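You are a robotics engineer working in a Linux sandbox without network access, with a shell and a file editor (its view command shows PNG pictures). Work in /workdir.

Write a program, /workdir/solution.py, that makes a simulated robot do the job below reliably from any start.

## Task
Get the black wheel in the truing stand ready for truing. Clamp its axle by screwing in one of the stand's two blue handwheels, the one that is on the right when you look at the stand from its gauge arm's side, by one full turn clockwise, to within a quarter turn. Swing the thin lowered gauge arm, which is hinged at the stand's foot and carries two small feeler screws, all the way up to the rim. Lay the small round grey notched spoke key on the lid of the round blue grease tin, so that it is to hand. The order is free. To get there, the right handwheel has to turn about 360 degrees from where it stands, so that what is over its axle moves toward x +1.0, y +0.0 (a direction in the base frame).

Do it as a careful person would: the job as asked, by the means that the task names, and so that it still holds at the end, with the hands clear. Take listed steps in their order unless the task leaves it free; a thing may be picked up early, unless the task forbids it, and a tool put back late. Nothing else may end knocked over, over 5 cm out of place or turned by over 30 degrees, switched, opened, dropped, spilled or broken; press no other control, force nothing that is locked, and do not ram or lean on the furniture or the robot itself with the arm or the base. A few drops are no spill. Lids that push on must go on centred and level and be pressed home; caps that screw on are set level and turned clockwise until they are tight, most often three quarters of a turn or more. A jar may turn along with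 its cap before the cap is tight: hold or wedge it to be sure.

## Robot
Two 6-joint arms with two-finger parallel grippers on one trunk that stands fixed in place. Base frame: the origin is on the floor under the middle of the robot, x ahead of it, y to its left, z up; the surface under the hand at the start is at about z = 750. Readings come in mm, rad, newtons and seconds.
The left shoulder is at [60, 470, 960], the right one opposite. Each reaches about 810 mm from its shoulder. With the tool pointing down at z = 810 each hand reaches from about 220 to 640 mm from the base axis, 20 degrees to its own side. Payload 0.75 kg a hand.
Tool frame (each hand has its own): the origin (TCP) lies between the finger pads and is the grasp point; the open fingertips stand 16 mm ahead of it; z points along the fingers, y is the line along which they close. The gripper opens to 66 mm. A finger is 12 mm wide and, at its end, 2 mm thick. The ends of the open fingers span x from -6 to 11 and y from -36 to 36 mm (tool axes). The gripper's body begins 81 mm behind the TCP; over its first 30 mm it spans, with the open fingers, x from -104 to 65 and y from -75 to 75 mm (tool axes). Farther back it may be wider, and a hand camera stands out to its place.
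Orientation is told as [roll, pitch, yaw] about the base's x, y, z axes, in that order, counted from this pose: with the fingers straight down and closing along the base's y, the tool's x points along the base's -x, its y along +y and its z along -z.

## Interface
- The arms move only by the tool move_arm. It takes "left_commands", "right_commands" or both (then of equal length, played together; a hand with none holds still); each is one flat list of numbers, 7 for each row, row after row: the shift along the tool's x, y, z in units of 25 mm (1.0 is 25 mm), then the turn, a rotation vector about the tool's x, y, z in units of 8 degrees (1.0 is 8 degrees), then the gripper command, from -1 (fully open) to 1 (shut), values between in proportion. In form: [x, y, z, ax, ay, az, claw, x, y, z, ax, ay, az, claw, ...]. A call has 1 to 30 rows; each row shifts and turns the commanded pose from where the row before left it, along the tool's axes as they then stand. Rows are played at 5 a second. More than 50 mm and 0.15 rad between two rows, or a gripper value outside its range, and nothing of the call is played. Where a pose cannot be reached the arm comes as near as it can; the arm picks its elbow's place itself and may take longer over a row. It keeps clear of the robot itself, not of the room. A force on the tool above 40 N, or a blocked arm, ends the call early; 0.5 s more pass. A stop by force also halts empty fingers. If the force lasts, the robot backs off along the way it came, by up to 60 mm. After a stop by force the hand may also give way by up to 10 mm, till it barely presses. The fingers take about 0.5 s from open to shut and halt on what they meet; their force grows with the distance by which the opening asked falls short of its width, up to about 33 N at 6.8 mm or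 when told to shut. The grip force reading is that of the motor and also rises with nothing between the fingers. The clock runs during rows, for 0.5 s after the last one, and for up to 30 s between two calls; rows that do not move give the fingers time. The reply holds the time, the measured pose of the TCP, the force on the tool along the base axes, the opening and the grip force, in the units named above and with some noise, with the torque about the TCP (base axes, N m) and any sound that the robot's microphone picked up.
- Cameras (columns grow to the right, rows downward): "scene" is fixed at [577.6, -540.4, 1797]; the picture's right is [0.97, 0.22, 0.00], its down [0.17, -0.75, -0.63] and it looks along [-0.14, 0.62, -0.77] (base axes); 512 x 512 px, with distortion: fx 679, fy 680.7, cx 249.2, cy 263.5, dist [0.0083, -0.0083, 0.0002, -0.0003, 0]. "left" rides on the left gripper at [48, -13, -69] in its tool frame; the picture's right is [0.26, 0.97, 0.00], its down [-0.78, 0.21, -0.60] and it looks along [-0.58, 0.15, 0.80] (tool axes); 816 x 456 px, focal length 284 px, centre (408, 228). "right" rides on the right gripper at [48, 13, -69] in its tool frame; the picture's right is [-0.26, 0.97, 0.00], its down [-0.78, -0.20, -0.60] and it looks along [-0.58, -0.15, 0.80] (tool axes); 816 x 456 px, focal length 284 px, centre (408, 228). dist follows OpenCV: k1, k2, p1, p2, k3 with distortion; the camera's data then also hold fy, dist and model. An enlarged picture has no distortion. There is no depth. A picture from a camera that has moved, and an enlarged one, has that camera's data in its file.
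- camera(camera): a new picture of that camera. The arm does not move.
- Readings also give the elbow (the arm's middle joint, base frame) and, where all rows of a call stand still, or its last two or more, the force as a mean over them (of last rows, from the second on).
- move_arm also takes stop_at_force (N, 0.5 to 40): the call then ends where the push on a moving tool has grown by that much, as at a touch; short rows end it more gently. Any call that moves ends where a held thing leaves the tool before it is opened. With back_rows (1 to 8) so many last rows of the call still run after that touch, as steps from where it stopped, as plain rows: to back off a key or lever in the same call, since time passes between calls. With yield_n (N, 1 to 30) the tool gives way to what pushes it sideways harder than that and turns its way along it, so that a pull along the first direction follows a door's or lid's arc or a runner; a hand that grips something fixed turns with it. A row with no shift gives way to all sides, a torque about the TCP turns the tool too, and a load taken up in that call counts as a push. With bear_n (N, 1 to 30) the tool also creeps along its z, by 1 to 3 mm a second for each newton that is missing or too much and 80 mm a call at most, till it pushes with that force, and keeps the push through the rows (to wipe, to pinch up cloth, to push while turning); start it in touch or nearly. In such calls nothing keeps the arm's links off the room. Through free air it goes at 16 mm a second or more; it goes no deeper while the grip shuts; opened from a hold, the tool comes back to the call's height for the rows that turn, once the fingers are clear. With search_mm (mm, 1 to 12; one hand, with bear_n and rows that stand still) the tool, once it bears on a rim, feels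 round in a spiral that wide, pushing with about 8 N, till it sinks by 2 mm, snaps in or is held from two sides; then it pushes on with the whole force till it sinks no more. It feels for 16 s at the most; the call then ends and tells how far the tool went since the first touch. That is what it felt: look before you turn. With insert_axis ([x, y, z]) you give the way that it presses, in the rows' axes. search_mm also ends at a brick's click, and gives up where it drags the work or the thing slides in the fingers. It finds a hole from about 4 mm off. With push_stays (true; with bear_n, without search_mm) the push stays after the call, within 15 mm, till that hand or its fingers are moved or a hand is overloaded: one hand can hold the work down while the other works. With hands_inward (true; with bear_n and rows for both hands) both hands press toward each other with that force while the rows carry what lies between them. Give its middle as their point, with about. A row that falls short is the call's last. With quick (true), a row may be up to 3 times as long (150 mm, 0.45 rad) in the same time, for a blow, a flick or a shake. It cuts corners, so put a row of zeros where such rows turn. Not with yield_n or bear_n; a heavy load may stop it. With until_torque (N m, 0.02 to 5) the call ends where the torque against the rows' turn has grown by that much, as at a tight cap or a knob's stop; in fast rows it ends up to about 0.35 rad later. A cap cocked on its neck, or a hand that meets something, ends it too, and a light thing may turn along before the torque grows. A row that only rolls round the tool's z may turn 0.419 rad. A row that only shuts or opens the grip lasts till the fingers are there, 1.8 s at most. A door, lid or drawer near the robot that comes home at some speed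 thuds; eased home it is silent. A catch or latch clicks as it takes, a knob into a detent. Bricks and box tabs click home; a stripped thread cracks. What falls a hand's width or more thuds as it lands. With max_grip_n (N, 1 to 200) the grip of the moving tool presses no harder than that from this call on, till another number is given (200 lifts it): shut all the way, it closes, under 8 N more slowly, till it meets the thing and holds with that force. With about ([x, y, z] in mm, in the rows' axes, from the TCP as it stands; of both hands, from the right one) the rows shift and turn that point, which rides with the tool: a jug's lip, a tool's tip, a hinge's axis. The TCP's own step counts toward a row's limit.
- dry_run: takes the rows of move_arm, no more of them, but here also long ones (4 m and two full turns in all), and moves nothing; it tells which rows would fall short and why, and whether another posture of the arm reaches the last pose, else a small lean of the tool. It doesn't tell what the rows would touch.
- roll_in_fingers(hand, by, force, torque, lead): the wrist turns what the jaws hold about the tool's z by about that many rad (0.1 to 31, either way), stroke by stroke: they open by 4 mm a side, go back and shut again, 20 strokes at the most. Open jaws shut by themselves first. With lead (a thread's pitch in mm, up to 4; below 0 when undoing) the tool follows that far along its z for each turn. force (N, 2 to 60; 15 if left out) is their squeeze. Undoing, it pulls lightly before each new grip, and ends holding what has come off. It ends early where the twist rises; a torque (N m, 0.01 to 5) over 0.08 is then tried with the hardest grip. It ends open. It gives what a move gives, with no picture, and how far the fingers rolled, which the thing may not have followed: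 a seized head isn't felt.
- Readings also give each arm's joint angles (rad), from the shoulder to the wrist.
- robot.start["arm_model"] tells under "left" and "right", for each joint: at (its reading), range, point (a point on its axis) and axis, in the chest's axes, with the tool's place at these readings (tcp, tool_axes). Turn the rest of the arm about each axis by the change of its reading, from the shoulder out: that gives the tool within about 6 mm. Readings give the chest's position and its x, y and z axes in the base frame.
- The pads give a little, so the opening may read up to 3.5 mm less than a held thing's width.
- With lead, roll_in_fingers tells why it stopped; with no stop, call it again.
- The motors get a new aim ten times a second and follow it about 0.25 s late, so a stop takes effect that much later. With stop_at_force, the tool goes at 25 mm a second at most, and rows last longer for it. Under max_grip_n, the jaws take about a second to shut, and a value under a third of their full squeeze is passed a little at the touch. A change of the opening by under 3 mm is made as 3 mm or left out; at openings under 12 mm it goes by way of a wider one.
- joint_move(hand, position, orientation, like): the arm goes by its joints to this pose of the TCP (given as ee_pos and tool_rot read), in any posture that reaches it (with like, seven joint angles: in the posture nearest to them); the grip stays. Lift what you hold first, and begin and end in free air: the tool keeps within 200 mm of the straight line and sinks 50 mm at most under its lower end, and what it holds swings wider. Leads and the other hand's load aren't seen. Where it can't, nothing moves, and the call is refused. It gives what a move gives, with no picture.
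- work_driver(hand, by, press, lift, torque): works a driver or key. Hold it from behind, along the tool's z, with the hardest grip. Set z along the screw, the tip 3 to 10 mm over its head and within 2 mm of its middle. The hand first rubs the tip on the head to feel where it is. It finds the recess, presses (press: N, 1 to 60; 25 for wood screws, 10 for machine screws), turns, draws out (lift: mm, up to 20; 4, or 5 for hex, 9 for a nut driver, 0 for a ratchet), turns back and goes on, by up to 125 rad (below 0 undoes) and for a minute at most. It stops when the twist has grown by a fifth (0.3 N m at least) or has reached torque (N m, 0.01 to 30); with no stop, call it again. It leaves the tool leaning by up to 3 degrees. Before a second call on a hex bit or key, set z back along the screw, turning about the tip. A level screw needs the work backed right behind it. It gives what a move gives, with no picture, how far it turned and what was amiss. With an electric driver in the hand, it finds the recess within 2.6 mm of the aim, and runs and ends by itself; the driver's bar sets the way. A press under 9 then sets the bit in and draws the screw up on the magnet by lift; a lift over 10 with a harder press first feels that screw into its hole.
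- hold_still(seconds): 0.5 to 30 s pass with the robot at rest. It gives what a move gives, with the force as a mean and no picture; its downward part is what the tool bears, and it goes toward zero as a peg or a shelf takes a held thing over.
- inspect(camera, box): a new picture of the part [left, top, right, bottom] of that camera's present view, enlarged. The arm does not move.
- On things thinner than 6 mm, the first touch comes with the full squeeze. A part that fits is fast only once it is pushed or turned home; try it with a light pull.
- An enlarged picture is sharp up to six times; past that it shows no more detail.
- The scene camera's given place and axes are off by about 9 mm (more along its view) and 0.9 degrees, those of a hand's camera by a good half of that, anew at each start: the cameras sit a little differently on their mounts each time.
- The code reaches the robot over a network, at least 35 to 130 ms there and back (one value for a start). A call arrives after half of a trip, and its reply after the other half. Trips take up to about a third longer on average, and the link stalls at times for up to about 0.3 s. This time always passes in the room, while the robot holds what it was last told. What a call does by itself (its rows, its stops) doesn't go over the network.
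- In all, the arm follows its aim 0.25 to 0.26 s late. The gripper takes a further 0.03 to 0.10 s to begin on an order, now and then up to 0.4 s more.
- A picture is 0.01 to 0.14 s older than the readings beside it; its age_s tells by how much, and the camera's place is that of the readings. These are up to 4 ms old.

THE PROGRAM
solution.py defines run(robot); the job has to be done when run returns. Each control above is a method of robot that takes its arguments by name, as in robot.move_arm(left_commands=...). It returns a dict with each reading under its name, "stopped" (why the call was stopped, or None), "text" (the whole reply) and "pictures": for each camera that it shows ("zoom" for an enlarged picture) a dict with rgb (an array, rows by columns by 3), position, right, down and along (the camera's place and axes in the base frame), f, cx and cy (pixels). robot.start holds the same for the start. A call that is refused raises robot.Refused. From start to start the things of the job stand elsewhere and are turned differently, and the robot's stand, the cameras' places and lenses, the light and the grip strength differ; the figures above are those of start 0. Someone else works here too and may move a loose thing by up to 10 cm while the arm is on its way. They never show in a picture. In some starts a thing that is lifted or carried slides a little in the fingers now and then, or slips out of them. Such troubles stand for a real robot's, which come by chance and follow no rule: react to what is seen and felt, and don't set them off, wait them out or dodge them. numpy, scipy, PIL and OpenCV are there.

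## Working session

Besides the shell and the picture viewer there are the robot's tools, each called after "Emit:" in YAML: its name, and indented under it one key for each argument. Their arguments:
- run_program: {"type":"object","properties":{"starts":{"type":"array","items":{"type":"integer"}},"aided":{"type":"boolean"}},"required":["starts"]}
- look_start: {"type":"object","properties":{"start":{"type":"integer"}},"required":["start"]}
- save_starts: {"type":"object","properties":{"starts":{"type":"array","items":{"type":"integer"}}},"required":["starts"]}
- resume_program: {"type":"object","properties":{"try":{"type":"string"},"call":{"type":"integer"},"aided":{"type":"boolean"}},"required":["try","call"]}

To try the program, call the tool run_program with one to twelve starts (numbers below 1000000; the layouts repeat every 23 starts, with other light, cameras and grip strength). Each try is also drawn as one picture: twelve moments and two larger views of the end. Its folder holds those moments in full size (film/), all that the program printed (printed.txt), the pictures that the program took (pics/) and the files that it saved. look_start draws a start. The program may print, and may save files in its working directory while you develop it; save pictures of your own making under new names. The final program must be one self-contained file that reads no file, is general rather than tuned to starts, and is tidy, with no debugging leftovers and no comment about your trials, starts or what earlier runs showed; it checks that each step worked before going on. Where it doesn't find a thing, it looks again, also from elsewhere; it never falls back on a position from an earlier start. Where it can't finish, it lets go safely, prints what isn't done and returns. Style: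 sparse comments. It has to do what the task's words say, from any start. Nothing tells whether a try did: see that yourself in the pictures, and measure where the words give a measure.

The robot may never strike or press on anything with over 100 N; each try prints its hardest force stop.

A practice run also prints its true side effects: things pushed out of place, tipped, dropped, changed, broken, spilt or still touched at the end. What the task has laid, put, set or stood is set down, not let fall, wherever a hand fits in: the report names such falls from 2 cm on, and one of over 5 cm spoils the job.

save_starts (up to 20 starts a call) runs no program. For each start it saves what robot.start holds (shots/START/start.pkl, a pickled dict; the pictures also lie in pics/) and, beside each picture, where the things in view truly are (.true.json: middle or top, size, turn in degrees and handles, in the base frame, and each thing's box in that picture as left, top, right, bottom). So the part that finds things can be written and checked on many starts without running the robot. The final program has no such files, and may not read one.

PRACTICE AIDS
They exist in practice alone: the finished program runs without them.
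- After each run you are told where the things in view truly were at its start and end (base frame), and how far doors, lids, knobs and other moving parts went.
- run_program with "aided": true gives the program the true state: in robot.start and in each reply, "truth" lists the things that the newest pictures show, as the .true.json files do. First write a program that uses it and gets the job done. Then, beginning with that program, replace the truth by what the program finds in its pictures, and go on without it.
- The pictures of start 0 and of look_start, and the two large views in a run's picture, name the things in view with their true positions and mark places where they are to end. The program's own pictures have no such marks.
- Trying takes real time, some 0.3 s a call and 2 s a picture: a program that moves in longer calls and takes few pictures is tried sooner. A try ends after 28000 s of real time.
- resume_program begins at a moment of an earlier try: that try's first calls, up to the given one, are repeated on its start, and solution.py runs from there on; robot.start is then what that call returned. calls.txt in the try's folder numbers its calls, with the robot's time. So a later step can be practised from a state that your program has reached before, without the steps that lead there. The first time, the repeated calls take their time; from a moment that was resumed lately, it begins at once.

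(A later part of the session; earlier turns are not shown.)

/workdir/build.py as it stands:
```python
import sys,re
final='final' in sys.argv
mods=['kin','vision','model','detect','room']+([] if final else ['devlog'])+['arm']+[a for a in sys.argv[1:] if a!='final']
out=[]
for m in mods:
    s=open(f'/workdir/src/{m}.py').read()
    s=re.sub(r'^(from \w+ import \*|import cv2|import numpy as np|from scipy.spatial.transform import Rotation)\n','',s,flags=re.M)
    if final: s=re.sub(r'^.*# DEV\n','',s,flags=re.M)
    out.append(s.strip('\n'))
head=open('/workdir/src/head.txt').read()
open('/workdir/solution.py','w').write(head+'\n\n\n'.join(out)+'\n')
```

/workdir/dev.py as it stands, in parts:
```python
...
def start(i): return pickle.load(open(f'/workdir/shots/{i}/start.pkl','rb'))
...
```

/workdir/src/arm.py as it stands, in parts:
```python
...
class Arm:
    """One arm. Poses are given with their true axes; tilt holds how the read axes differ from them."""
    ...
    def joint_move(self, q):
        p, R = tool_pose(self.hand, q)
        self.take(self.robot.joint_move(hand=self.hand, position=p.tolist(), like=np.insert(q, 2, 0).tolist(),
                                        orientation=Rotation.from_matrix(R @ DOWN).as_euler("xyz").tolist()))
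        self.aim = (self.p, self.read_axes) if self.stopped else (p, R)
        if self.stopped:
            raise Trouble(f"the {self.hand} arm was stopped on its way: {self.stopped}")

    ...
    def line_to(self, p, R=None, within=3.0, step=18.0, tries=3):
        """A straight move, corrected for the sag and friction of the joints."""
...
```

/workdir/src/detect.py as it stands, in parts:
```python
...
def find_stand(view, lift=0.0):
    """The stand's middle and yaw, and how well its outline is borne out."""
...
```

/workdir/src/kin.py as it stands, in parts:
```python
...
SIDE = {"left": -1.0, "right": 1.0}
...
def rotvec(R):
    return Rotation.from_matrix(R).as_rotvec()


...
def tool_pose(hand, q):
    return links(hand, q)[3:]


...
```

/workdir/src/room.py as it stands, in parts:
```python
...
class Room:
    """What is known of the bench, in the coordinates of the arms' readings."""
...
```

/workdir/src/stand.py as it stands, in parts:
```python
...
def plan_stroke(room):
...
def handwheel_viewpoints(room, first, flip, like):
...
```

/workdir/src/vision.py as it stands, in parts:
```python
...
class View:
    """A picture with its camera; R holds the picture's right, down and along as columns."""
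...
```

```bash
cd /workdir && cat src/detect.py src/room.py src/devlog.py
```

```text
from model import *


def local_maxima(score, size, count):
    peaks = np.argwhere((score >= cv2.dilate(score, np.ones((size, size)))) & (score > 0))
    return peaks[np.argsort(-score[tuple(peaks.T)])[:count]]


def find_stand(view, lift=0.0):
    """The stand's middle and yaw, and how well its outline is borne out."""
    maps = view.edge_maps(4)
    shape = stand_shape(lift)
    height = TABLE + AXLE_HEIGHT
    cell = np.array([[x, y, 0] for x in np.arange(-66, 67, 12) for y in np.arange(-66, 67, 12)], np.float32)
    found = []
    for yaw in np.radians(np.arange(-90, 91, 6)):
        turned = shape.placed(stand_axes(yaw), np.zeros(3))
        for middle in [np.array([x, y, height]) for x in np.arange(320, 900, 144) for y in np.arange(-720, 721, 144)]:
            points, uv, n, weight = (a[::3] for a in image_outline(view, turned.placed(np.eye(3), middle)))
            if view.sees(uv).sum() < 30:
                continue
            scores = map_score(maps, direction_bins(n), view.project(points + cell[:, None]), weight / weight.sum())
            found.append((scores.max(), middle + cell[scores.argmax()], yaw))
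    found.sort(key=lambda f: -f[0])
    fits = []
    for _, middle, yaw in found[:10]:
        body = Rigid(shape.placed(stand_axes(yaw), middle), middle)
        x, support = fit_edges(view, body, np.zeros(6), [20, 20, 15, 0.012, 0.012, 0.06], (5, 5, 4, 3, 3, 2, 2, 1, 1))
        fits.append((support * edge_support(view, body(x))[1] ** 0.5, middle + x[:3], yaw + x[5]))
    if not fits:
        return None, 0.0, 0.0
    support, middle, yaw = max(fits, key=lambda f: f[0])
    return np.array([middle[0], middle[1], height]), yaw, support


def level_grid(z, low, high, step):
    x, y = np.meshgrid(np.arange(low[0], high[0], step), np.arange(low[1], high[1], step), indexing="ij")
    return np.dstack([x, y, np.full(x.shape, z)])


def from_above(view, image, grid):
    """The image laid onto a level grid, and where it is in sight."""
    uv = view.project(grid)
    return sample(image, uv), view.sees(uv) & ((grid - view.p) @ view.R[:, 2] > 30)


def band_mean(image, seen, inner, outer, step, sector=None):
    r = int(outer / step) + 1
    x, y = np.mgrid[-r:r + 1, -r:r + 1] * step
    kernel = np.clip((outer - np.hypot(x, y)) / step + 0.5, 0, 1) * np.clip((np.hypot(x, y) - inner) / step + 0.5, 0, 1)
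    if sector is not None:
        kernel = kernel * (np.cos(np.arctan2(y, x) - sector) > 0.8)
    kernel = (kernel / kernel.sum()).astype(np.float32)
    share = cv2.filter2D(seen.astype(np.float32), -1, kernel, borderType=cv2.BORDER_CONSTANT)
    return cv2.filter2D(image * seen, -1, kernel, borderType=cv2.BORDER_CONSTANT) / np.maximum(share, 0.05), share


def tin_blue(rgb):
    r, g, b = (cv2.GaussianBlur(rgb, (0, 0), 0.8).astype(np.float32) + 6).transpose(2, 0, 1)
    cyan = np.clip(((g - r) / (b - r + 1e-3) - 0.25) / 0.15, 0, 1)
    return np.clip(((b - r) / (b + r) - 0.06) / 0.08, 0, 1) * cyan


def tin_candidates(view, low, high):
    """Places where a blue patch of the tin's size stands, the likeliest first."""
    blue = tin_blue(view.rgb)
    grid = level_grid(TABLE + TIN_HEIGHT, low - 140, high + 140, 4.0)
    lid, seen = from_above(view, blue, grid)
    foot, foot_seen = from_above(view, blue, grid - TIN_HEIGHT * EZ)
    top, share = band_mean(lid, seen, -9, 55, 4.0)
    bottom = band_mean(foot, foot_seen, -9, 55, 4.0)[0]
    around = band_mean(lid, seen, 110, 135, 4.0)[0]
    score = (top + bottom) / 2 * np.clip(share * 2, 0, 1) - around - 0.35
    return [grid[i, j] - TIN_HEIGHT * EZ for i, j in local_maxima(score, 25, 3)]


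def key_candidates(view, level, low, high, count=5):
    """Places where a ring of the key's size stands out from the level it would lie on."""
    step = 1.5
    grid = level_grid(level + KEY_HEIGHT * 0.6, low - 30, high + 30, step)
    rgb = np.log(view.rgb.astype(np.float32) + 10)
    flat, seen = from_above(view, rgb, grid)
    ground = cv2.medianBlur(np.clip(flat * 45, 0, 255).astype(np.uint8), 51).astype(np.float32) / 45
    change = flat - ground
    shade = change.mean(2)
    odd = np.abs(shade) + 3 * np.abs(change[..., 0] - change[..., 2])
    odd = np.minimum(odd, 0.8).astype(np.float32)
    arcs = np.sort([band_mean(odd, seen, 11.5, 17, step, a)[0] for a in np.arange(8) * np.pi / 4], 0)
    ring_mean, share = band_mean(odd, seen, 11.5, 17, step)
    hole, outside = band_mean(odd, seen, -9, 6, step)[0], band_mean(odd, seen, 22, 30, step)[0]
    score = ((ring_mean + arcs[1]) / 2 - 0.5 * hole - outside) * (share > 0.8)
    return [(grid[i, j] * [1, 1, 0] + level * EZ, score[i, j]) for i, j in local_maxima(score, 21, count)]
from model import *

BODY_BALLS = np.array([[0, 0, -168, 40], [0, 0, -132, 40], [-55, 0, -110, 27], [-82, 0, -103, 27], [50, 0, -86, 26]]
                      + [[x, y, -97, 23] for x in (-12, 12) for y in (-56, -19, 19, 56)], float)
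FINGER_BALLS = np.array([[3, 1, 11, 6], [2, 4, 0, 9], [1, 8, -16, 13], [0, 14, -38, 19], [0, 18, -64, 23]], float)


def arm_balls(hand, q, width):
    """Centres and radii of balls that cover the arm: 9 for the links, then the hand, the fingers last."""
    upper, elbow, wrist, tcp, R = links(hand, np.atleast_2d(q))
    fingers = [(FINGER_BALLS + [0, width / 2, 0, 0]) * [1, side, 1, 1] for side in (1, -1)]
    tool = np.vstack([BODY_BALLS, *fingers])
    centres = [shoulder(hand) + upper[:, :, 2] * s for s in (110, 200, 285)]
    centres += [elbow + (wrist - elbow) * s for s in np.linspace(0, 1, 6)]
    centres = np.concatenate([np.stack(centres, 1), tcp[:, None] + tool[:, :3] @ R.transpose(0, 2, 1)], 1)
    return centres, np.r_[np.full(9, 38.0), tool[:, 3]]


def beyond(*excess):
    e = np.stack(excess)
    return np.sqrt((np.maximum(e, 0) ** 2).sum(0)) + np.minimum(e.max(0), 0)


def from_segment(points, a, b):
    s = np.clip((points - a) @ (b - a) / np.dot(b - a, b - a), 0, 1)
    return norm(points - a - s[..., None] * (b - a))


class Room:
    """What is known of the bench, in the coordinates of the arms' readings."""

    def __init__(self, middle, yaw):
        self.middle, self.axes = middle, stand_axes(yaw)
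        self.yaw, self.lift, self.tin = yaw, 0.0, None
        self.arms = {}

    def place(self, local):
        return self.middle + local @ self.axes.T

    def distances(self, points, hand):
        local = (points - self.middle) @ self.axes
        u, v, w = np.moveaxis(local, -1, 0)
        x, y, z = np.moveaxis(points, -1, 0)
        r = np.hypot(u, w)
        rods = [swung(rod, self.lift) for rod in RODS.values()]
        parts = {
            "wheel": beyond(r - RIM_RADIUS, np.abs(v) - 15 - 20 * np.clip(1 - r / RIM_RADIUS, 0, 1)),
            "posts": beyond(np.abs(u) - 18, np.abs(v - 7) - 120, w - 18),
            "handwheel": beyond(r - 42, np.abs(v - RIGHT_WHEEL[1]) - 10),
            "other handwheel": beyond(r - 42, np.abs(v - LEFT_WHEEL[1]) - 15),
            "rods": np.min([from_segment(local, a, b) for rod in rods for a, b in zip(rod, rod[1:])], 0) - 3,
            "feelers": from_segment(local, *swung(FEELERS, self.lift)) - 11,
            "board": beyond(-u - 128, z - TABLE - 28),
            "clutter": beyond(-u - 100, z - TABLE - 80),
            "table": z - TABLE,
            "trunk": beyond(x - 175, z - 835),
            "mounts": beyond(np.hypot(x - 60, np.abs(y) - 470) - np.where(z < 930, 70, 45), z - 990),
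            "mast": np.hypot(x + 150, y) - 110,
        }
        if self.tin is not None:
            parts["tin"] = beyond(norm(points[..., :2] - self.tin[:2]) - TIN_RADIUS, z - self.tin[2] - TIN_HEIGHT)
        for other, q in self.arms.items():
            if other != hand:
                _, elbow, wrist, tcp, R = links(other, q)
                bones = [(shoulder(other), elbow, 50), (elbow, wrist, 45), (tcp - 110 * R[:, 2], tcp - 70 * R[:, 2], 100)]
                parts["other arm"] = np.min([from_segment(points, a, b) - size for a, b, size in bones], 0)
        return parts

    def clearance(self, hand, q, width=66.0, touching=(), without=()):
        """The least gap (mm) for each posture; the fingers may touch the parts named."""
        centres, radii = arm_balls(hand, q, width)
        parts = self.distances(centres, hand)
        parts["mounts"][:, :3] = np.inf
        parts["itself"] = from_segment_each(centres, shoulder(hand), centres[:, 2]) - 20
        parts["itself"][:, :9] = np.inf
        for name in touching:
            if name in parts:
                parts[name][:, -2 * len(FINGER_BALLS):] = np.inf
        return np.min([(gap - radii).min(1) for name, gap in parts.items() if name not in without], 0)

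    def route(self, hand, start, goal, width, margin=55.0):
        """Postures to pass through, joined by straight joint moves; None if no clear way is found."""
        ends = np.minimum(self.clearance(hand, [start, goal], width), margin)
        end_balls = arm_balls(hand, [start, goal], width)[0]
        weights = np.array([1, 1, 0.8, 0.35, 0.4, 0.25])

        def rate(vias, steps=12):
            knots = np.concatenate([np.tile(start, (len(vias), 1, 1)), vias, np.tile(goal, (len(vias), 1, 1))], 1)
            s = np.linspace(0, 1, steps, endpoint=False)[:, None]
            q = (knots[:, :-1, None] + s * np.diff(knots, axis=1)[:, :, None]).reshape(-1, 6)
            balls = arm_balls(hand, q, width)[0]
            wanted = np.min([end + 0.25 * norm(balls - b).mean(1) for end, b in zip(ends, end_balls)], 0)
            gap = self.clearance(hand, q, width).reshape(len(vias), -1)
            lack = np.maximum(np.minimum(wanted, margin).reshape(gap.shape) - gap, 0)
            length = norm(np.diff(knots, axis=1) * weights).sum(1)
            return length + 0.1 * lack.max(1) + 0.3 * lack.mean(1), lack.max(1), gap.min(1)

        straight = start + np.outer([1 / 3, 2 / 3], goal - start)
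        if rate(straight[None], 30)[1][0] < 8:
            return [goal]
        rng = np.random.default_rng(0)
        folded = straight * [1, 0, 0, 1, 1, 1] + [0, -0.8, 1.9, 0, 0, 0]
        best = None
        for vias in (straight, folded, (straight + folded) / 2):
            for spread in (0.5, 0.35, 0.25, 0.15, 0.1, 0.06):
                noise = rng.normal(size=(70, 2, 6)) + rng.normal(size=(70, 1, 6))
                trials = np.clip(vias + 0.6 * spread * noise / weights ** 0.5, LIMITS[:, 0] + 0.05, LIMITS[:, 1] - 0.05)
                trials[0] = vias
                vias = trials[rate(trials)[0].argmin()]
            cost, lack, gap = (a[0] for a in rate(vias[None], 40))
            if best is None or cost < best[0]:
                best = cost, gap, vias
            if lack < 8:
                break
        return [*best[2], goal] if best[1] > min(ends.min() - 6, 20) else None


def from_segment_each(points, a, ends):
    d = (ends - a)[:, None]
    s = np.clip(((points - a) * d).sum(-1) / (d * d).sum(-1), 0, 1)
    return norm(points - a - s[..., None] * d)
import pickle as _pickle, time as _time
np.set_printoptions(precision=1, suppress=True, linewidth=200)
_N = [0]
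_OUT = open("dev.txt", "w")
def dev_note(*a):
    print(*[round(float(x), 2) if isinstance(x, (float, np.floating)) else x for x in a], file=_OUT, flush=True)
def dev_reply(arm, r):
    lag = arm.p - arm.aim[0] if hasattr(arm, "aim") else 0
    dev_note("   ", arm.hand[0], r["time_s"], arm.p, "lag", lag, "F", arm.force, "w", arm.width, r["stopped"] or "", [l for l in r["text"].split("\n") if ("sound" in l or "reach" in l or "heard" in l)] or "")
def dev_view(tag, view, shape=None, **extra):
    _N[0] += 1
    im = view.rgb.copy()
    if shape is not None:
        _, uv, n, w = image_outline(view, shape)
        for p, q, s in zip(uv, n, view.sees(uv)):
            if s:
                t = np.array([-q[1], q[0]]) * 1.5
                cv2.line(im, tuple(((p - t) * 16).astype(int)), tuple(((p + t) * 16).astype(int)), (0, 255, 0), 1, cv2.LINE_AA, 4)
    cv2.imwrite("v%02d_%s.jpg" % (_N[0], tag), im[..., ::-1])
    d = {k: v for k, v in view.__dict__.items() if k != "tone"}
    d["free"] = np.packbits(d["free"]); d["rgb"] = cv2.imencode(".png", d["rgb"])[1]
    _pickle.dump((d, extra), open("v%02d_%s.pkl" % (_N[0], tag), "wb"))
    dev_note("view", _N[0], tag)
```

```bash
cd /workdir && cat src/arm.py src/stand.py src/main.py; cat dev.py t5.py t6.py mont.py
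```

```text
from room import *
from detect import *

OPEN = 66.0


class Trouble(Exception):
    pass


class Arm:
    """One arm. Poses are given with their true axes; tilt holds how the read axes differ from them."""

    def __init__(self, robot, hand, room):
        self.robot, self.hand, self.room = robot, hand, room
        self.take(robot.start)
        self.home = self.q
        self.aim = self.p, self.read_axes
        self.opening = OPEN
        self.tilt = np.eye(3)
        self.mount, self.calibrated = np.zeros(6), False

    def take(self, reply):
        def value(name):
            return np.array(reply[f"{self.hand}_{name}"], float)

        self.p, self.width, self.force = value("ee_pos"), float(value("width")), value("wrist_force")
        self.read_axes = Rotation.from_euler("xyz", value("tool_rot")).as_matrix() @ DOWN
        self.q = np.delete(value("joint angles"), 2)
        self.room.arms[self.hand] = self.q
        self.stopped = reply["stopped"]
        dev_reply(self, reply)  # DEV

    @property
    def R(self):
        return self.tilt @ self.read_axes

    def joint_move(self, q):
        p, R = tool_pose(self.hand, q)
        self.take(self.robot.joint_move(hand=self.hand, position=p.tolist(), like=np.insert(q, 2, 0).tolist(),
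                                        orientation=Rotation.from_matrix(R @ DOWN).as_euler("xyz").tolist()))
        self.aim = (self.p, self.read_axes) if self.stopped else (p, R)
        if self.stopped:
            raise Trouble(f"the {self.hand} arm was stopped on its way: {self.stopped}")

    def travel(self, goal):
        route = self.room.route(self.hand, self.q, goal, self.width)
        if route is None:
            raise Trouble(f"no clear way for the {self.hand} arm")
        if np.abs(goal - self.q).max() > 1.2:
            self.tilt = np.eye(3)
        dev_note("route", len(route), self.room.clearance(self.hand, [self.q] + route, self.width))  # DEV
        last = self.q
        for q in route:
            steps = int(np.abs((q - last) / [0.5, 0.45, 0.5, 1.0, 0.8, 1.6]).max()) + 1
            for step in np.linspace(last, q, steps + 1)[1:]:
                self.joint_move(step)
            last = q

    def travel_to(self, p, R, like=None):
        like = self.q if like is None else like
        for tilt in (self.tilt if np.abs(like - self.q).max() < 1.2 else np.eye(3), np.eye(3)):
            options = postures(self.hand, p, tilt.T @ R)
            if options:
                return self.travel(min(options, key=lambda q: norm(q - like)))
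        raise Trouble(f"a pose is out of the {self.hand} arm's reach")

    def play(self, poses, opening=None, **options):
        """Leads the aim through poses (in read axes), one row each."""
        self.opening = self.opening if opening is None else opening
        for first in range(0, len(poses), 30):
            rows = []
            for p, R in poses[first:first + 30]:
                p0, R0 = self.aim
                rows += [*R0.T @ (p - p0) / 25, *rotvec(R0.T @ R) / np.radians(8), 1 - 2 * self.opening / OPEN]
                self.aim = p, R
            reply = self.robot.move_arm(**{f"{self.hand}_commands": [float(x) for x in rows]}, **options)
            self.take(reply)
            if self.stopped or "out of reach" in reply["text"]:
                self.stopped = self.stopped or "out of reach"
                self.aim = self.p, self.read_axes
                return False
        return True

    def shift(self, by, twist=np.zeros(3), step=18.0, **options):
        p, R = self.aim
        n = int(max(norm(by) / step, norm(twist) / 0.09)) + 1
        return self.play([(p + by * s, rot(twist * s) @ R) for s in np.arange(1, n + 1) / n], **options)

    def line_to(self, p, R=None, within=3.0, step=18.0, tries=3):
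        """A straight move, corrected for the sag and friction of the joints."""
        for _ in range(tries):
            twist = np.zeros(3) if R is None else rotvec(self.tilt.T @ R @ self.read_axes.T)
            if norm(p - self.p) < within and norm(twist) < 0.03:
                break
            if not self.shift(p - self.p, twist, step):
                raise Trouble(f"the {self.hand} arm was stopped: {self.stopped}")

    def grip(self, opening, **options):
        self.play([self.aim] * 3, opening, **options)
        return self.width

    def tool_view(self, picture):
        """The hand's picture with its camera in tool axes, corrected for its mount."""
        view = View(picture)
        view.p, view.R = self.read_axes.T @ (view.p - self.p), self.read_axes.T @ view.R
        if not self.calibrated and self.width > 60:
            fingers = Rigid(finger_shape(self.width), view.p)
            x, support = search_rigid(view, fingers, [6, 6, 8, 0.005, 0.005, 0.005], count=8000, keep=3, spread=5)
            dev_note("mount", x[:3], support)  # DEV
            self.mount, self.calibrated = x, support > 0.8
        view.p, view.R = view.p - self.mount[:3], rot(self.mount[3:]).T @ view.R
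        covered = np.zeros((view.h, view.w), np.uint8)
        for side in (1, -1):
            a, t1, t2, b = view.project(finger_corners(self.width, side))
            a, b = t1 + 3000 * unit(a - t1), t2 + 3000 * unit(b - t2)
            cv2.fillPoly(covered, [np.array([a, t1, t2, b, a + b - t1]).astype(np.int32)], 1)
        size = 2 * int(view.f[0] / 70) + 1
        view.free = cv2.dilate(covered, np.ones((size, size))) == 0
        return view

    def look(self, box=None):
        if box is None:
            picture = self.robot.camera(camera=self.hand)["pictures"][self.hand]
        else:
            picture = self.robot.inspect(camera=self.hand, box=box)["pictures"]["zoom"]
        view = self.tool_view(picture)
        view.p, view.R = self.p + self.R @ view.p, self.R @ view.R
        return view

    def accept(self, view, x):
        """Takes a fit about the TCP as a correction of the hand's axes; gives the thing's shift."""
        back = rot(x[3:6]).T
        self.tilt = back @ self.tilt
        view.p, view.R = self.p + back @ (view.p - self.p), back @ view.R
        return x[:3]

    def release_and_go_home(self):
        self.travel(self.home)
from arm import *

STROKE = np.radians(40)
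PINCH_RADIUS, PINCH_OPENING = 38.0, 50.0


def stand_body(arm, shape):
    return Rigid(shape.placed(arm.room.axes, arm.room.middle), arm.p)


def locate_stand(arm, shift, angle):
    """Looks at the stand and corrects its place and the hand's axes. Gives the view, or None."""
    view = arm.look()
    body = stand_body(arm, stand_shape(arm.room.lift))
    x, support = search_rigid(view, body, [shift] * 3 + [angle] * 3)
    dev_view("stand", view, body(x), middle=arm.room.middle, yaw=arm.room.yaw, lift=arm.room.lift, tcp=arm.p, tilt=arm.tilt, R=arm.R, x=x)  # DEV
    dev_note("stand fit", x[:3], np.degrees(x[3:]), support, edge_support(view, body(x))[1])  # DEV
    if support < 0.45:
        return None
    arm.room.middle = arm.room.middle + arm.accept(view, x)
    dev_note("  middle", arm.room.middle, "tilt", np.degrees(rotvec(arm.tilt)))  # DEV
    return view


def best_posture(room, hand, poses, like, width=OPEN, enough=70.0):
    """Of (cost, p, R) choices, the posture that is clear of everything and near to another one."""
    options = [(cost, q) for cost, p, R in poses for q in postures(hand, p, R, 0.3)]
    if not options:
        return []
    cost, q = (np.array(a) for a in zip(*options))
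    gap = room.clearance(hand, q, width)
    score = np.minimum(gap, enough) - cost - 10 * norm(q - like)
    return [q[i] for i in np.argsort(-score) if gap[i] > 0.5 * enough]


def pinch_pose(room, angle, skew, flip, back=0.0):
    """The fingers astride the handwheel's rim; angle runs from the gauge arm's side up over the top."""
    spin = turn(EY, angle)
    R = room.axes @ spin @ turn(EZ, skew) @ axes(EX, flip * EY)
    return room.place(RIGHT_WHEEL - PINCH_RADIUS * spin[:, 0]) - back * R[:, 2], R


def plan_stroke(room):
    plans = []
    for first in np.radians(np.arange(-40, 91, 5)):
        for skew in np.radians([0, 6, 12]):
            for flip in (1, -1):
                poses = [pinch_pose(room, first, skew, flip, back) for back in (65, 30)]
                poses += [pinch_pose(room, first + STROKE * s, skew, flip) for s in np.linspace(0, 1, 5)]
                poses += [pinch_pose(room, first + STROKE, skew, flip, back) for back in (25, 50)]
                for run in posture_runs("right", poses):
                    gap = room.clearance("right", run, PINCH_OPENING, touching=("handwheel", "posts")).min()
                    ease = 15 * min(np.abs(run[:, 4]).min(), 0.7) + 25 * min(run[:, 2].min(), 1.0)
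                    plans.append((min(gap, 42) + ease - 60 * skew - 2 * norm(run[0, 3:]), gap, first, skew, flip, run[0]))
    plans = [plan for plan in plans if plan[1] > 20]
    if not plans:
        raise Trouble("the handwheel is out of reach")
    return max(plans, key=lambda plan: plan[0])[2:]


def handwheel_viewpoints(room, first, flip, like):
    poses = []
    for angle in first + np.radians([-10, 10, 30, 50]):
        for skew in np.radians([40, 50, 60]):
            R = pinch_pose(room, angle, skew, flip)[1]
            poses.append((0, room.place(RIGHT_WHEEL) - R @ [5, 0, 120], R))
    return best_posture(room, "right", poses, like)


def handwheel_phase(arm, view):
    """The angle of the handwheel's lobes, or None where they can't be made out."""
    room, fits = arm.room, []
    for phase in np.arange(12) * 2 * np.pi / LOBES / 12:
        body = Rigid(handwheel_shape(phase).placed(room.axes, room.middle), room.place(RIGHT_WHEEL))
        x, support = fit_edges(view, body, np.zeros(6), [2, 2, 2, 0.04, 0.04, 0.04], (3, 2, 1.5, 1, 1))
        fits.append((support, phase - x[3:] @ room.axes[:, 1], body(x), x))
    support, phase, shape, x = max(fits, key=lambda fit: fit[0])
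    dev_view("phase", view, shape)  # DEV
    dev_note("phase", np.degrees(phase), x[:3], np.array([100 * f[0] for f in fits]).round())  # DEV
    return phase if support > 0.4 else None


def stroke(arm, first, skew, flip, angle):
    room = arm.room
    arm.grip(PINCH_OPENING)
    arm.line_to(*pinch_pose(room, first, skew, flip, 25), within=2.5)
    arm.line_to(*pinch_pose(room, first, skew, flip), within=3, tries=2)
    held = 6 < arm.grip(0) < 22
    if held:
        axle, hub = room.axes[:, 1], room.place(RIGHT_WHEEL)
        p, R = arm.aim
        spins = turn(axle, np.linspace(0, angle, 9)[1:])
        arm.play([(hub + spin @ (arm.p - hub) + p - arm.p, spin @ R) for spin in spins])
    arm.grip(PINCH_OPENING)
    arm.shift(-50 * arm.R[:, 2], opening=PINCH_OPENING)
    arm.grip(OPEN)
    return held


def turn_handwheel(arm):
    room = arm.room
    first, skew, flip, ready = plan_stroke(room)
    dev_note("stroke plan", np.degrees(first), np.degrees(skew), flip, ready)  # DEV
    viewpoint = handwheel_viewpoints(room, first, flip, ready)[0]
    arm.travel(viewpoint)
    view = locate_stand(arm, 13, 0.05)
    phase, turned = handwheel_phase(arm, view), 0.0
    period = 2 * np.pi / LOBES
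    for _ in range(14):
        if turned > 2 * np.pi - 0.1:
            break
        arm.travel_to(*pinch_pose(room, first, skew, flip, 65), like=ready)
        locate_stand(arm, 5, 0.025)
        stroke(arm, first, skew, flip, min(STROKE, 2 * np.pi - turned))
        arm.travel(viewpoint)
        new = handwheel_phase(arm, locate_stand(arm, 5, 0.025))
        turned += (phase - new + 0.1) % period - 0.1
        phase = new
        dev_note("turned", np.degrees(turned))  # DEV
from stand import *


def run(robot):
    middle, yaw, support = find_stand(View(robot.start["pictures"]["scene"]))
    room = Room(middle, yaw)
    arms = {hand: Arm(robot, hand, room) for hand in SIDE}
    for hand, arm in arms.items():
        arm.tool_view(robot.start["pictures"][hand])
    turn_handwheel(arms["right"])
import sys,json,pickle,glob,os
sys.path.insert(0,'/workdir/src')
import numpy as np, cv2
from PIL import Image
np.set_printoptions(precision=2,suppress=True,linewidth=200)
def loadpic(f):
    p=json.load(open(f.replace('.png','.json')))
    p={k:(np.array(v) if isinstance(v,list) else v) for k,v in p.items()}
    p['rgb']=np.array(Image.open(f).convert('RGB')); return p
def truth(i):
    i=i%23
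    T={}
    for c in ['scene','left','right']:
        for t in json.load(open(f'/workdir/shots/{i}/pics/000_{c}.true.json'))['things']: T.setdefault(t['name'],t)
    h=T['right handwheel']; a=np.array(h['axis']); yaw=0. if abs(a[0])<.1 else -np.pi/4
    v=np.array([-np.sin(yaw),np.cos(yaw),0])
    c=np.array(h['centre'])+139.6*v; c[2]=1098.4
    return dict(c=c,yaw=yaw,key=np.array(T['round spoke key']['centre']),tin=np.array(T['blue grease tin']['centre']),keyyaw=T['round spoke key']['yaw'])
def start(i): return pickle.load(open(f'/workdir/shots/{i}/start.pkl','rb'))
def grid(ims,out,cols=3):
    h=max(i.shape[0] for i in ims);w=max(i.shape[1] for i in ims);rows=(len(ims)+cols-1)//cols
    W=np.zeros((h*rows,w*cols,3),np.uint8)
    for k,i in enumerate(ims):
        if i.ndim==2: i=np.dstack([i]*3)
        W[k//cols*h:k//cols*h+i.shape[0],k%cols*w:k%cols*w+i.shape[1]]=i
    Image.fromarray(W).save(out)
def draw(view,shape,col=(0,255,0),im=None,k=1):
    from vision import image_outline
    if im is None: im=cv2.resize(view.rgb,None,fx=k,fy=k,interpolation=cv2.INTER_CUBIC)
    _,uv,n,w=image_outline(view,shape)
    for p,q in zip(uv,n):
        if np.abs(p).max()>3000: continue
        t=np.array([-q[1],q[0]])*2; p=(p+.5)*k-.5
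        cv2.line(im,tuple(((p-t)*16).astype(int)),tuple(((p+t)*16).astype(int)),col,1,cv2.LINE_AA,4)
    return im
def joint_fit(items,g,keys,widths=(5,4,3,2,2,1.5,1.5,1,1),gs=3.):
    """items: dicts view, make(g,x)->shape, x, sigma"""
    from vision import image_outline,edge_strength
    g=dict(g); g0=dict(g); K=len(keys)
    for width in widths:
        N=K+sum(len(i['x']) for i in items); H=np.zeros((N,N)); b=np.zeros(N); o=K
        for it in items:
            v=it['view']; x=it['x']; P,uv,n,w=image_outline(v,it['make'](g,x)); w=w*v.sees(uv)
            def col(gg,xx,e):
                P2=image_outline(v,it['make'](gg,xx))[1]
                if len(P2)!=len(uv): return np.zeros(len(uv))
                d=((P2-uv)*n).sum(1)/e
                return np.where(np.abs(P2-uv).max(1)<1,d,0)
            J=np.zeros((len(uv),N))
            for k,key in enumerate(keys): J[:,k]=col({**g,key:g[key]+1e-3},x,1e-3)
            for k in range(len(x)):
                e=it['sigma'][k]*1e-4; xx=x.copy(); xx[k]+=e; J[:,o+k]=col(g,xx,e)
            wd=width*it.get('k',1)
            off,st=edge_strength(v,uv,n,int(2.5*wd)+1); be=st*np.exp(-.5*(off/wd)**2); tot=be.sum(1); sh=be@off/(tot+1e-6)
            ww=w*tot/(tot+.6)/(1+wd**2)
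            H+=J.T@(J*ww[:,None]); b+=J.T@(ww*sh)
            s=np.array(it['sigma'])**-2.; H[o:o+len(x),o:o+len(x)]+=np.diag(s); b[o:o+len(x)]+=s*(it.setdefault('x0',x.copy())-x); o+=len(x)
        H[:K,:K]+=np.eye(K)/gs**2; b[:K]+=np.array([g0[k]-g[k] for k in keys])/gs**2
        d=np.linalg.solve(H,b); o=K
        for k,key in enumerate(keys): g[key]+=d[k]
        for it in items: it['x']=it['x']+d[o:o+len(it['x'])]; o+=len(it['x'])
    sd=np.sqrt(np.diag(np.linalg.inv(H))[:K])
    print({k:(round(float(g[k]),1),round(float(s),2)) for k,s in zip(keys,sd)})
    return g
from dev import *
from room import *
import time
def rooms():
    seen=set()
    for i in range(23):
        T=truth(i); k=tuple(T['c'].round())
        if k in seen: continue
        seen.add(k); r=Room(T['c'],T['yaw']); r.tin=T['tin']*[1,1,0]+750*EZ; s=start(i)
        r.arms={h:np.delete(s[h+'_joint angles'],2) for h in SIDE}
        yield i,r
if __name__=='__main__':
  for i,r in rooms():
    print(i,r.middle.round(),'start clearance',[r.clearance(h,r.arms[h]) for h in SIDE])
    r.lift=SWING
    for flip in (0,1):
      for skew in (0,15):
        ok=[]
        for phi in range(-70,121,10):
            a=np.radians(phi); z=np.array([np.cos(a),0,-np.sin(a)])
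            R=r.axes@axes(z+np.tan(np.radians(skew))*EY,EY*(1-2*flip))
            p=r.place(RIGHT_WHEEL-31*z)
            runs=posture_runs('right',[(p-d*R[:,2],R) for d in (70,35,0)])
            c=max([r.clearance('right',q,44,touching=['handwheel','posts']).min() for q in runs],default=None)
            ok.append('  .' if c is None else '%3d'%c)
        print('   ',flip,'%2d'%skew,''.join(ok))
from t5 import *
from stand import *
for i,r in rooms():
    t=time.time()
    first,skew,flip,q=plan_stroke(r); vp=handwheel_viewpoints(r,first,flip,q)
    t1=time.time()
    rt=r.route('right',r.arms['right'],vp[0],66); r2=r.route('right',vp[0],q,66)
    print(i,np.degrees([first,skew]),flip,q,len(vp),vp[0],r.clearance('right',vp[0]),rt and len(rt),r2 and len(r2),'%.1f %.1f'%(t1-t,time.time()-t1))
import sys
from PIL import Image, ImageDraw
def mont(files, out, cols=3, scale=1.0, label=True):
    ims=[Image.open(f).convert('RGB') for f in files]
    if scale!=1: ims=[i.resize((int(i.width*scale),int(i.height*scale)),Image.LANCZOS) for i in ims]
    w=max(i.width for i in ims);h=max(i.height for i in ims)
    rows=(len(ims)+cols-1)//cols
    W=Image.new('RGB',(w*cols,h*rows))
    for k,i in enumerate(ims):
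        if label: ImageDraw.Draw(i).text((3,3),'/'.join(files[k].split('/')[-3:]),fill=(255,255,0))
        W.paste(i,((k%cols)*w,(k//cols)*h))
    W.save(out)
if __name__=='__main__':
    mont(sys.argv[4:],sys.argv[1],int(sys.argv[2]),float(sys.argv[3]))
```

View /workdir/start0/pics/000_scene.png

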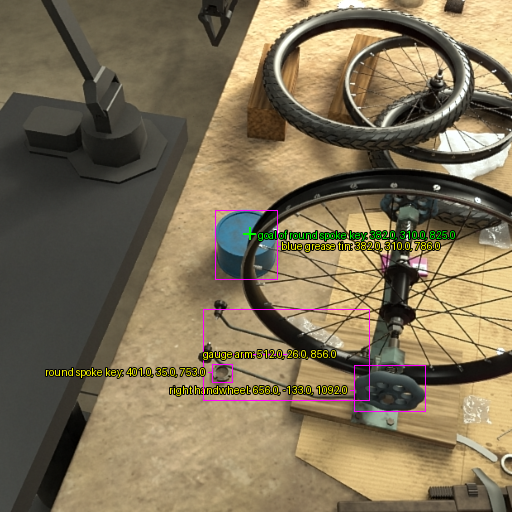

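Emit:
run_program:
  starts: [0]

```text
start 0: the program crashed; ended at 9 s after 4 calls; force stops 0; side effects: none; picture: runs/007_start0/film.png
truly, at the start (base frame, mm): right handwheel middle [656.0, -133.0, 1092.0], turned to -360.0 degrees (shut 2160.0, open -3240.0); gauge arm middle [512.0, 26.0, 856.0], turned to 30.2 degrees (shut 0.0, open 32.0); round spoke key middle [401.0, 35.0, 753.0], turned -174.0 degrees; blue grease tin middle [382.0, 310.0, 786.0], turned 16.0 degrees
truly, at the end (base frame, mm): right handwheel middle [656.0, -133.0, 1092.0], turned to -360.0 degrees (shut 2160.0, open -3240.0); gauge arm middle [512.0, 26.0, 856.0], turned to 30.2 degrees (shut 0.0, open 32.0); round spoke key middle [401.0, 35.0, 753.0], turned -174.0 degrees; blue grease tin middle [382.0, 310.0, 786.0], turned 16.0 degrees; right axle cup middle [656.0, -73.0, 1095.0], slid to -2.0 (shut 12.0, open -18.0); wheel hub middle [656.0, 7.0, 1098.0], turned to 0.4 degrees (shut 0.0, open 4.0); black bicycle wheel axle middle [656.0, 7.0, 1098.0], turned to 0.8 degrees (shut 0.0, open 360.0); hub flanges middle [656.0, 7.0, 1098.0], turned to -0.3 degrees (shut 0.0, open 4.0); black bicycle wheel middle [656.0, 7.0, 1098.0], turned 89.0 degrees; spoke nipple middle [480.0, 9.0, 1018.0], turned to -40.0 degrees (shut 720.0, open -900.0); spoke nipple middle [502.0, 14.0, 981.0], turned to -15.0 degrees (shut 720.0, open -900.0); spoke nipple middle [466.0, 11.0, 1060.0], turned to -220.0 degrees (shut 720.0, open -900.0); spoke nipple middle [463.0, 6.0, 1103.0], turned to -75.0 degrees (shut 720.0, open -900.0); spoke nipple middle [469.0, 7.0, 1146.0], turned to -20.0 degrees (shut 720.0, open -900.0); spoke nipple middle [484.0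, 2.0, 1186.0], turned to -270.0 degrees (shut 720.0, open -900.0); spoke nipple middle [508.0, 4.0, 1222.0], turned to -60.0 degrees (shut 720.0, open -900.0)
truly, parts that move: right handwheel turns from 2160 (shut) to -3240 (open) degrees: -360 at the start, -360 to -360 on the way, -360 at the end; gauge arm turns from 0 (shut) to 32 (open) degrees: 30.2 at the start, 30.2 to 30.2 on the way, 30.2 at the end; hub flanges turns from 0 (shut) to 4 (open) degrees: -0.2 at the start, -0.3 to -0.2 on the way, -0.3 at the end; wheel hub turns from 0 (shut) to 4 (open) degrees: -0.2 at the start, -0.2 to 0.4 on the way, 0.4 at the end; spare bronze wheel axle turns from 0 (shut) to 360 (open) degrees: 0.1 at the start, 0.1 to 0.1 on the way, 0.1 at the end; right axle cup slides from 12 (shut) to -18 (open) mm: -2 at the start, -2 to -2 on the way, -2 at the end; hub flanges turns from 0 (shut) to 4 (open) degrees: -0.2 at the start, -0.2 to -0.2 on the way, -0.2 at the end; wheel hub turns from 0 (shut) to 4 (open) degrees: -0.2 at the start, -0.2 to -0.2 on the way, -0.2 at the end
Traceback (most recent call last):
  File "solution.py", line 925, in run
    turn_handwheel(arms["right"])
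    ~~~~~~~~~~~~~~^^^^^^^^^^^^^^^
  File "solution.py", line 902, in turn_handwheel
    arm.travel(viewpoint)
    ~~~~~~~~~~^^^^^^^^^^^
  File "solution.py", line 715, in travel
    self.joint_move(step)
    ~~~~~~~~~~~~~~~^^^^^^
  File "solution.py", line 698, in joint_move
    self.take(self.robot.joint_move(hand=self.hand, position=p.tolist(), like=np.insert(q, 2, 0).tolist(),
              ~~~~~~~~~~~~~~~~~~~~~^^^^^^^^^^^^^^^^^^^^^^^^^^^^^^^^^^^^^^^^^^^^^^^^^^^^^^^^^^^^^^^^^^^^^^^
Refused: it found no way there; nothing moved
```

```bash
cd /workdir && cat runs/007_start0/dev.txt; cat runs/007_start0/calls.txt | cut -c1-400; ls runs/007_start0
```

```text
    l 0.0 [ 300.6  470.3 1157.7] lag 0 F [ 0.  -0.2  0.1] w 65.9  
    r 0.0 [ 300.3 -469.7 1158.3] lag 0 F [ 0.1 -1.   0.6] w 65.9  
mount [-10.5   1.8   2.9] 0.89
mount [ 2.4 -7.6 -3.7] 0.95
stroke plan -15.0 0.0 1 [ 0.9  0.6  1.6  0.9 -1.2 -0.7]
route 1 [190.8  65.9]
    r 5.2 [ 470.4 -446.3 1100.8] lag [170.1  23.4 -57.5] F [ 0.2 -2.   6.9] w 65.9  
    r 6.8 [ 588.3 -381.  1069.9] lag [116.6  64.7 -31. ] F [-0.3 -0.5  6.4] w 65.9  
    r 8.5 [ 623.  -282.6 1058.4] lag [ 33.9  96.8 -14.2] F [ 2.1 -1.   7.4] w 65.9  
1 5.2 s joint_move
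2 6.8 s joint_move
3 8.5 s joint_move
calls.txt
dev.txt
film
film.png
pics
printed.txt
solution.py
```

```bash
cd /workdir && cat > src/exp2.py <<'E'
from stand import *


def run(robot):
    room = Room(np.array([656., 7, 1098.4]), 0.0)
    arms = {hand: Arm(robot, hand, room) for hand in SIDE}
    arm = arms["right"]
    np.set_printoptions(precision=2)
    print(arm.q)
    goal = np.array([0.38, 0.46, 1.92, -0.35, -1.22, 0.0])
    q0 = arm.q
    for s in (0.2, 0.4, 0.6, 0.7, 0.8, 0.9, 1.0):
        q = q0 + s * (goal - q0)
        try:
            arm.joint_move(q)
            print("ok", s, q, arm.q, arm.p)
        except robot.Refused as e:
            print("refused", s, q, e)
    p, R = tool_pose("right", goal)
    p0, R0 = arm.aim
    print(robot.dry_run(right_commands=[*map(float, R0.T @ (p - p0) / 25), *map(float, rotvec(R0.T @ R) / np.radians(8)), -1])["text"])
    arm.line_to(p, R)
    print(arm.q, arm.p)
    for q in ([0.38, 0.3, 1.92, -0.35, -1.22, 0.0], [0.0, 0.3, 1.92, -0.35, -1.22, 0.0], [0.0, 0.0, 1.92, 0, -1.3, 0.0], [0.0, 0.0, 1.92, 0, -1.6, 0.0],[0.0, 0.0, 1.92, 0, -1.0, 0.0]):
        try:
            arm.joint_move(np.array(q))
            print("ok", q, arm.q, arm.p)
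        except robot.Refused as e:
            print("refused", q, e)
E
python3 build.py stand exp2
```

```text
(no output)
```

Emit:
resume_program:
  try: "007_start0"
  call: 3
  aided: true

```text
start 0: the program ran to its end; ended at 22 s after 14 calls; force stops 0; side effects: none; picture: runs/008_start0/film.png
truly, at the start (base frame, mm): right handwheel middle [656.0, -133.0, 1092.0], turned to -360.0 degrees (shut 2160.0, open -3240.0); gauge arm middle [512.0, 26.0, 856.0], turned to 30.2 degrees (shut 0.0, open 32.0); round spoke key middle [401.0, 35.0, 753.0], turned -174.0 degrees; blue grease tin middle [382.0, 310.0, 786.0], turned 16.0 degrees
truly, at the end (base frame, mm): right handwheel middle [656.0, -133.0, 1092.0], turned to -360.0 degrees (shut 2160.0, open -3240.0); gauge arm middle [512.0, 26.0, 856.0], turned to 30.2 degrees (shut 0.0, open 32.0); round spoke key middle [401.0, 35.0, 753.0], turned -174.0 degrees; blue grease tin middle [382.0, 310.0, 786.0], turned 16.0 degrees; right axle cup middle [656.0, -73.0, 1095.0], slid to -2.0 (shut 12.0, open -18.0)
truly, parts that move: right handwheel turns from 2160 (shut) to -3240 (open) degrees: -360 at the start, -360 to -360 on the way, -360 at the end; gauge arm turns from 0 (shut) to 32 (open) degrees: 30.2 at the start, 30.2 to 30.2 on the way, 30.2 at the end; spare bronze wheel axle turns from 0 (shut) to 360 (open) degrees: 0.1 at the start, 0.1 to 0.1 on the way, 0.1 at the end; wheel hub turns from 0 (shut) to 4 (open) degrees: -0.2 at the start, -0.2 to 0.4 on the way, 0.4 at the end; hub flanges turns from 0 (shut) to 4 (open) degrees: -0.2 at the start, -0.3 to -0.2 on the way, -0.3 at the end; right axle cup slides from 12 (shut) to -18 (open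) mm: -2 at the start, -2 to -2 on the way, -2 at the end; wheel hub turns from 0 (shut) to 4 (open) degrees: -0.2 at the start, -0.2 to -0.2 on the way, -0.2 at the end; hub flanges turns from 0 (shut) to 4 (open) degrees: -0.2 at the start, -0.2 to -0.2 on the way, -0.2 at the end
[ 0.28  0.27  1.83 -0.26 -0.43 -0.  ]
ok 0.2 [ 0.3   0.31  1.85 -0.28 -0.59 -0.  ] [ 0.3   0.31  1.85 -0.28 -0.57  0.  ] [ 620.3 -265.5 1055.2]
ok 0.4 [ 0.32  0.35  1.87 -0.29 -0.74 -0.  ] [ 0.32  0.35  1.87 -0.29 -0.73  0.  ] [ 611.7 -246.1 1054.6]
ok 0.6 [ 0.34  0.38  1.89 -0.31 -0.9  -0.  ] [ 0.34  0.39  1.88 -0.31 -0.89 -0.  ] [ 600.3 -228.5 1055.3]
ok 0.7 [ 0.35  0.4   1.89 -0.32 -0.98 -0.  ] [ 0.35  0.41  1.89 -0.32 -0.97 -0.  ] [ 593.4 -221.  1054.7]
ok 0.8 [ 0.36  0.42  1.9  -0.33 -1.06 -0.  ] [ 0.36  0.43  1.9  -0.33 -1.05  0.  ] [ 585.4 -213.5 1055. ]
ok 0.9 [ 0.37  0.44  1.91 -0.34 -1.14 -0.  ] [ 0.37  0.45  1.91 -0.34 -1.13 -0.  ] [ 576.3 -206.6 1054.5]
ok 1.0 [ 0.38  0.46  1.92 -0.35 -1.22  0.  ] [ 0.38  0.46  1.92 -0.35 -1.21 -0.  ] [ 566.3 -199.6 1054.3]
every row is in reach
[ 0.38  0.47  1.92 -0.35 -1.22 -0.  ] [ 564.5 -199.5 1055.5]
ok [0.38, 0.3, 1.92, -0.35, -1.22, 0.0] [ 0.38  0.34  1.92 -0.35 -1.22  0.  ] [ 550.3 -205.  1122.3]
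ok [0.0, 0.3, 1.92, -0.35, -1.22, 0.0] [ 0.01  0.34  1.92 -0.35 -1.22  0.  ] [ 613.6 -403.5 1123.3]
ok [0.0, 0.0, 1.92, 0, -1.3, 0.0] [ 0.    0.04  1.92 -0.01 -1.29  0.  ] [ 531.2 -468.7 1303.1]
ok [0.0, 0.0, 1.92, 0, -1.6, 0.0] [ 0.    0.03  1.92 -0.   -1.59  0.  ] [ 478.3 -469.4 1332.8]
ok [0.0, 0.0, 1.92, 0, -1.0, 0.0] [-0.    0.03  1.92 -0.01 -1.    0.  ] [ 570.8 -469.4 1261.4]
```

```bash
cd /workdir && cat >> t7.py <<'E'
print(vp[0].tolist())
E
python3 t7.py | tail -1; ls runs/007_start0/.link 2>/dev/null | head; cat > src/exp2.py <<'E'
from stand import *


def run(robot):
    import pickle
    s = pickle.load(open('/workdir/shots/0/start.pkl', 'rb'))
    m, yaw, sup = find_stand(View(s['pictures']['scene']))
    room = Room(m, yaw)
    arms = {hand: Arm(robot, hand, room) for hand in SIDE}
    arm = arms["right"]
    first, skew, flip, q = plan_stroke(room)
    goal = handwheel_viewpoints(room, first, flip, q)[0]
    np.set_printoptions(precision=3)
    print(arm.q, goal)
    q0 = arm.q
    for s in (1, 1, 0.99, 0.95, 0.9, 0.8, 0.7, 0.6, 0.5):
        q = q0 + s * (goal - q0)
        try:
            arm.joint_move(q)
            print("ok", s, q, arm.q, arm.p)
            arm.joint_move(q0)
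        except robot.Refused as e:
            print("refused", s, q, e)
E
python3 build.py stand exp2
```

```text
[0.380733367827007, 0.4640890277960753, 1.922752480431615, -0.3529594486357827, -1.2209036930643773, 0.002475801345942013]
```

Emit:
resume_program:
  try: "007_start0"
  call: 3
  aided: true

```text
start 0: the program ran to its end; ended at 17 s after 11 calls; force stops 0; side effects: none; picture: runs/009_start0/film.png
truly, at the start (base frame, mm): right handwheel middle [656.0, -133.0, 1092.0], turned to -360.0 degrees (shut 2160.0, open -3240.0); gauge arm middle [512.0, 26.0, 856.0], turned to 30.2 degrees (shut 0.0, open 32.0); round spoke key middle [401.0, 35.0, 753.0], turned -174.0 degrees; blue grease tin middle [382.0, 310.0, 786.0], turned 16.0 degrees
truly, at the end (base frame, mm): right handwheel middle [656.0, -133.0, 1092.0], turned to -360.0 degrees (shut 2160.0, open -3240.0); gauge arm middle [512.0, 26.0, 856.0], turned to 30.2 degrees (shut 0.0, open 32.0); round spoke key middle [401.0, 35.0, 753.0], turned -174.0 degrees; blue grease tin middle [382.0, 310.0, 786.0], turned 16.0 degrees; right axle cup middle [656.0, -73.0, 1095.0], slid to -2.0 (shut 12.0, open -18.0); wheel hub middle [656.0, 7.0, 1098.0], turned to 0.4 degrees (shut 0.0, open 4.0); black bicycle wheel axle middle [656.0, 7.0, 1098.0], turned to 0.8 degrees (shut 0.0, open 360.0); hub flanges middle [656.0, 7.0, 1098.0], turned to -0.3 degrees (shut 0.0, open 4.0); black bicycle wheel middle [656.0, 7.0, 1098.0], turned 89.0 degrees; spoke nipple middle [502.0, 14.0, 981.0], turned to -15.0 degrees (shut 720.0, open -900.0); spoke nipple middle [480.0, 9.0, 1018.0], turned to -40.0 degrees (shut 720.0, open -900.0); spoke nipple middle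 [466.0, 11.0, 1060.0], turned to -220.0 degrees (shut 720.0, open -900.0); spoke nipple middle [463.0, 6.0, 1103.0], turned to -75.0 degrees (shut 720.0, open -900.0); spoke nipple middle [773.0, 12.0, 944.0], turned to -5.0 degrees (shut 720.0, open -900.0); pipe wrench middle [751.0, -123.0, 763.0], turned -167.0 degrees; spoke nipple middle [469.0, 7.0, 1146.0], turned to -20.0 degrees (shut 720.0, open -900.0)
truly, parts that move: right handwheel turns from 2160 (shut) to -3240 (open) degrees: -360 at the start, -360 to -360 on the way, -360 at the end; gauge arm turns from 0 (shut) to 32 (open) degrees: 30.2 at the start, 30.2 to 30.2 on the way, 30.2 at the end; hub flanges turns from 0 (shut) to 4 (open) degrees: -0.2 at the start, -0.3 to -0.2 on the way, -0.3 at the end; wheel hub turns from 0 (shut) to 4 (open) degrees: -0.2 at the start, -0.2 to 0.4 on the way, 0.4 at the end; spare bronze wheel axle turns from 0 (shut) to 360 (open) degrees: 0.1 at the start, 0.1 to 0.1 on the way, 0.1 at the end; right axle cup slides from 12 (shut) to -18 (open) mm: -2 at the start, -2 to -2 on the way, -2 at the end; hub flanges turns from 0 (shut) to 4 (open) degrees: -0.2 at the start, -0.2 to -0.2 on the way, -0.2 at the end; wheel hub turns from 0 (shut) to 4 (open) degrees: -0.2 at the start, -0.2 to -0.2 on the way, -0.2 at the end
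[ 0.284  0.269  1.834 -0.258 -0.428 -0.003] [ 0.381  0.464  1.923 -0.353 -1.221  0.002]
refused 1 [ 0.381  0.464  1.923 -0.353 -1.221  0.002] it found no way there; nothing moved
refused 1 [ 0.381  0.464  1.923 -0.353 -1.221  0.002] it found no way there; nothing moved
refused 0.99 [ 0.38   0.462  1.922 -0.352 -1.213  0.002] it found no way there; nothing moved
refused 0.95 [ 0.376  0.454  1.918 -0.348 -1.181  0.002] it found no way there; nothing moved
refused 0.9 [ 0.371  0.445  1.914 -0.343 -1.142  0.002] it found no way there; nothing moved
refused 0.8 [ 0.361  0.425  1.905 -0.334 -1.062  0.001] it found no way there; nothing moved
refused 0.7 [ 0.352  0.406  1.896 -0.324 -0.983  0.001] it found no way there; nothing moved
ok 0.6 [ 0.342  0.386  1.887 -0.315 -0.904  0.   ] [ 0.34   0.391  1.883 -0.311 -0.894 -0.002] [ 599.5 -228.3 1052.6]
ok 0.5 [ 0.332  0.367  1.878 -0.305 -0.824 -0.   ] [ 0.33   0.372  1.874 -0.307 -0.813  0.   ] [ 606.2 -236.8 1052.8]
```

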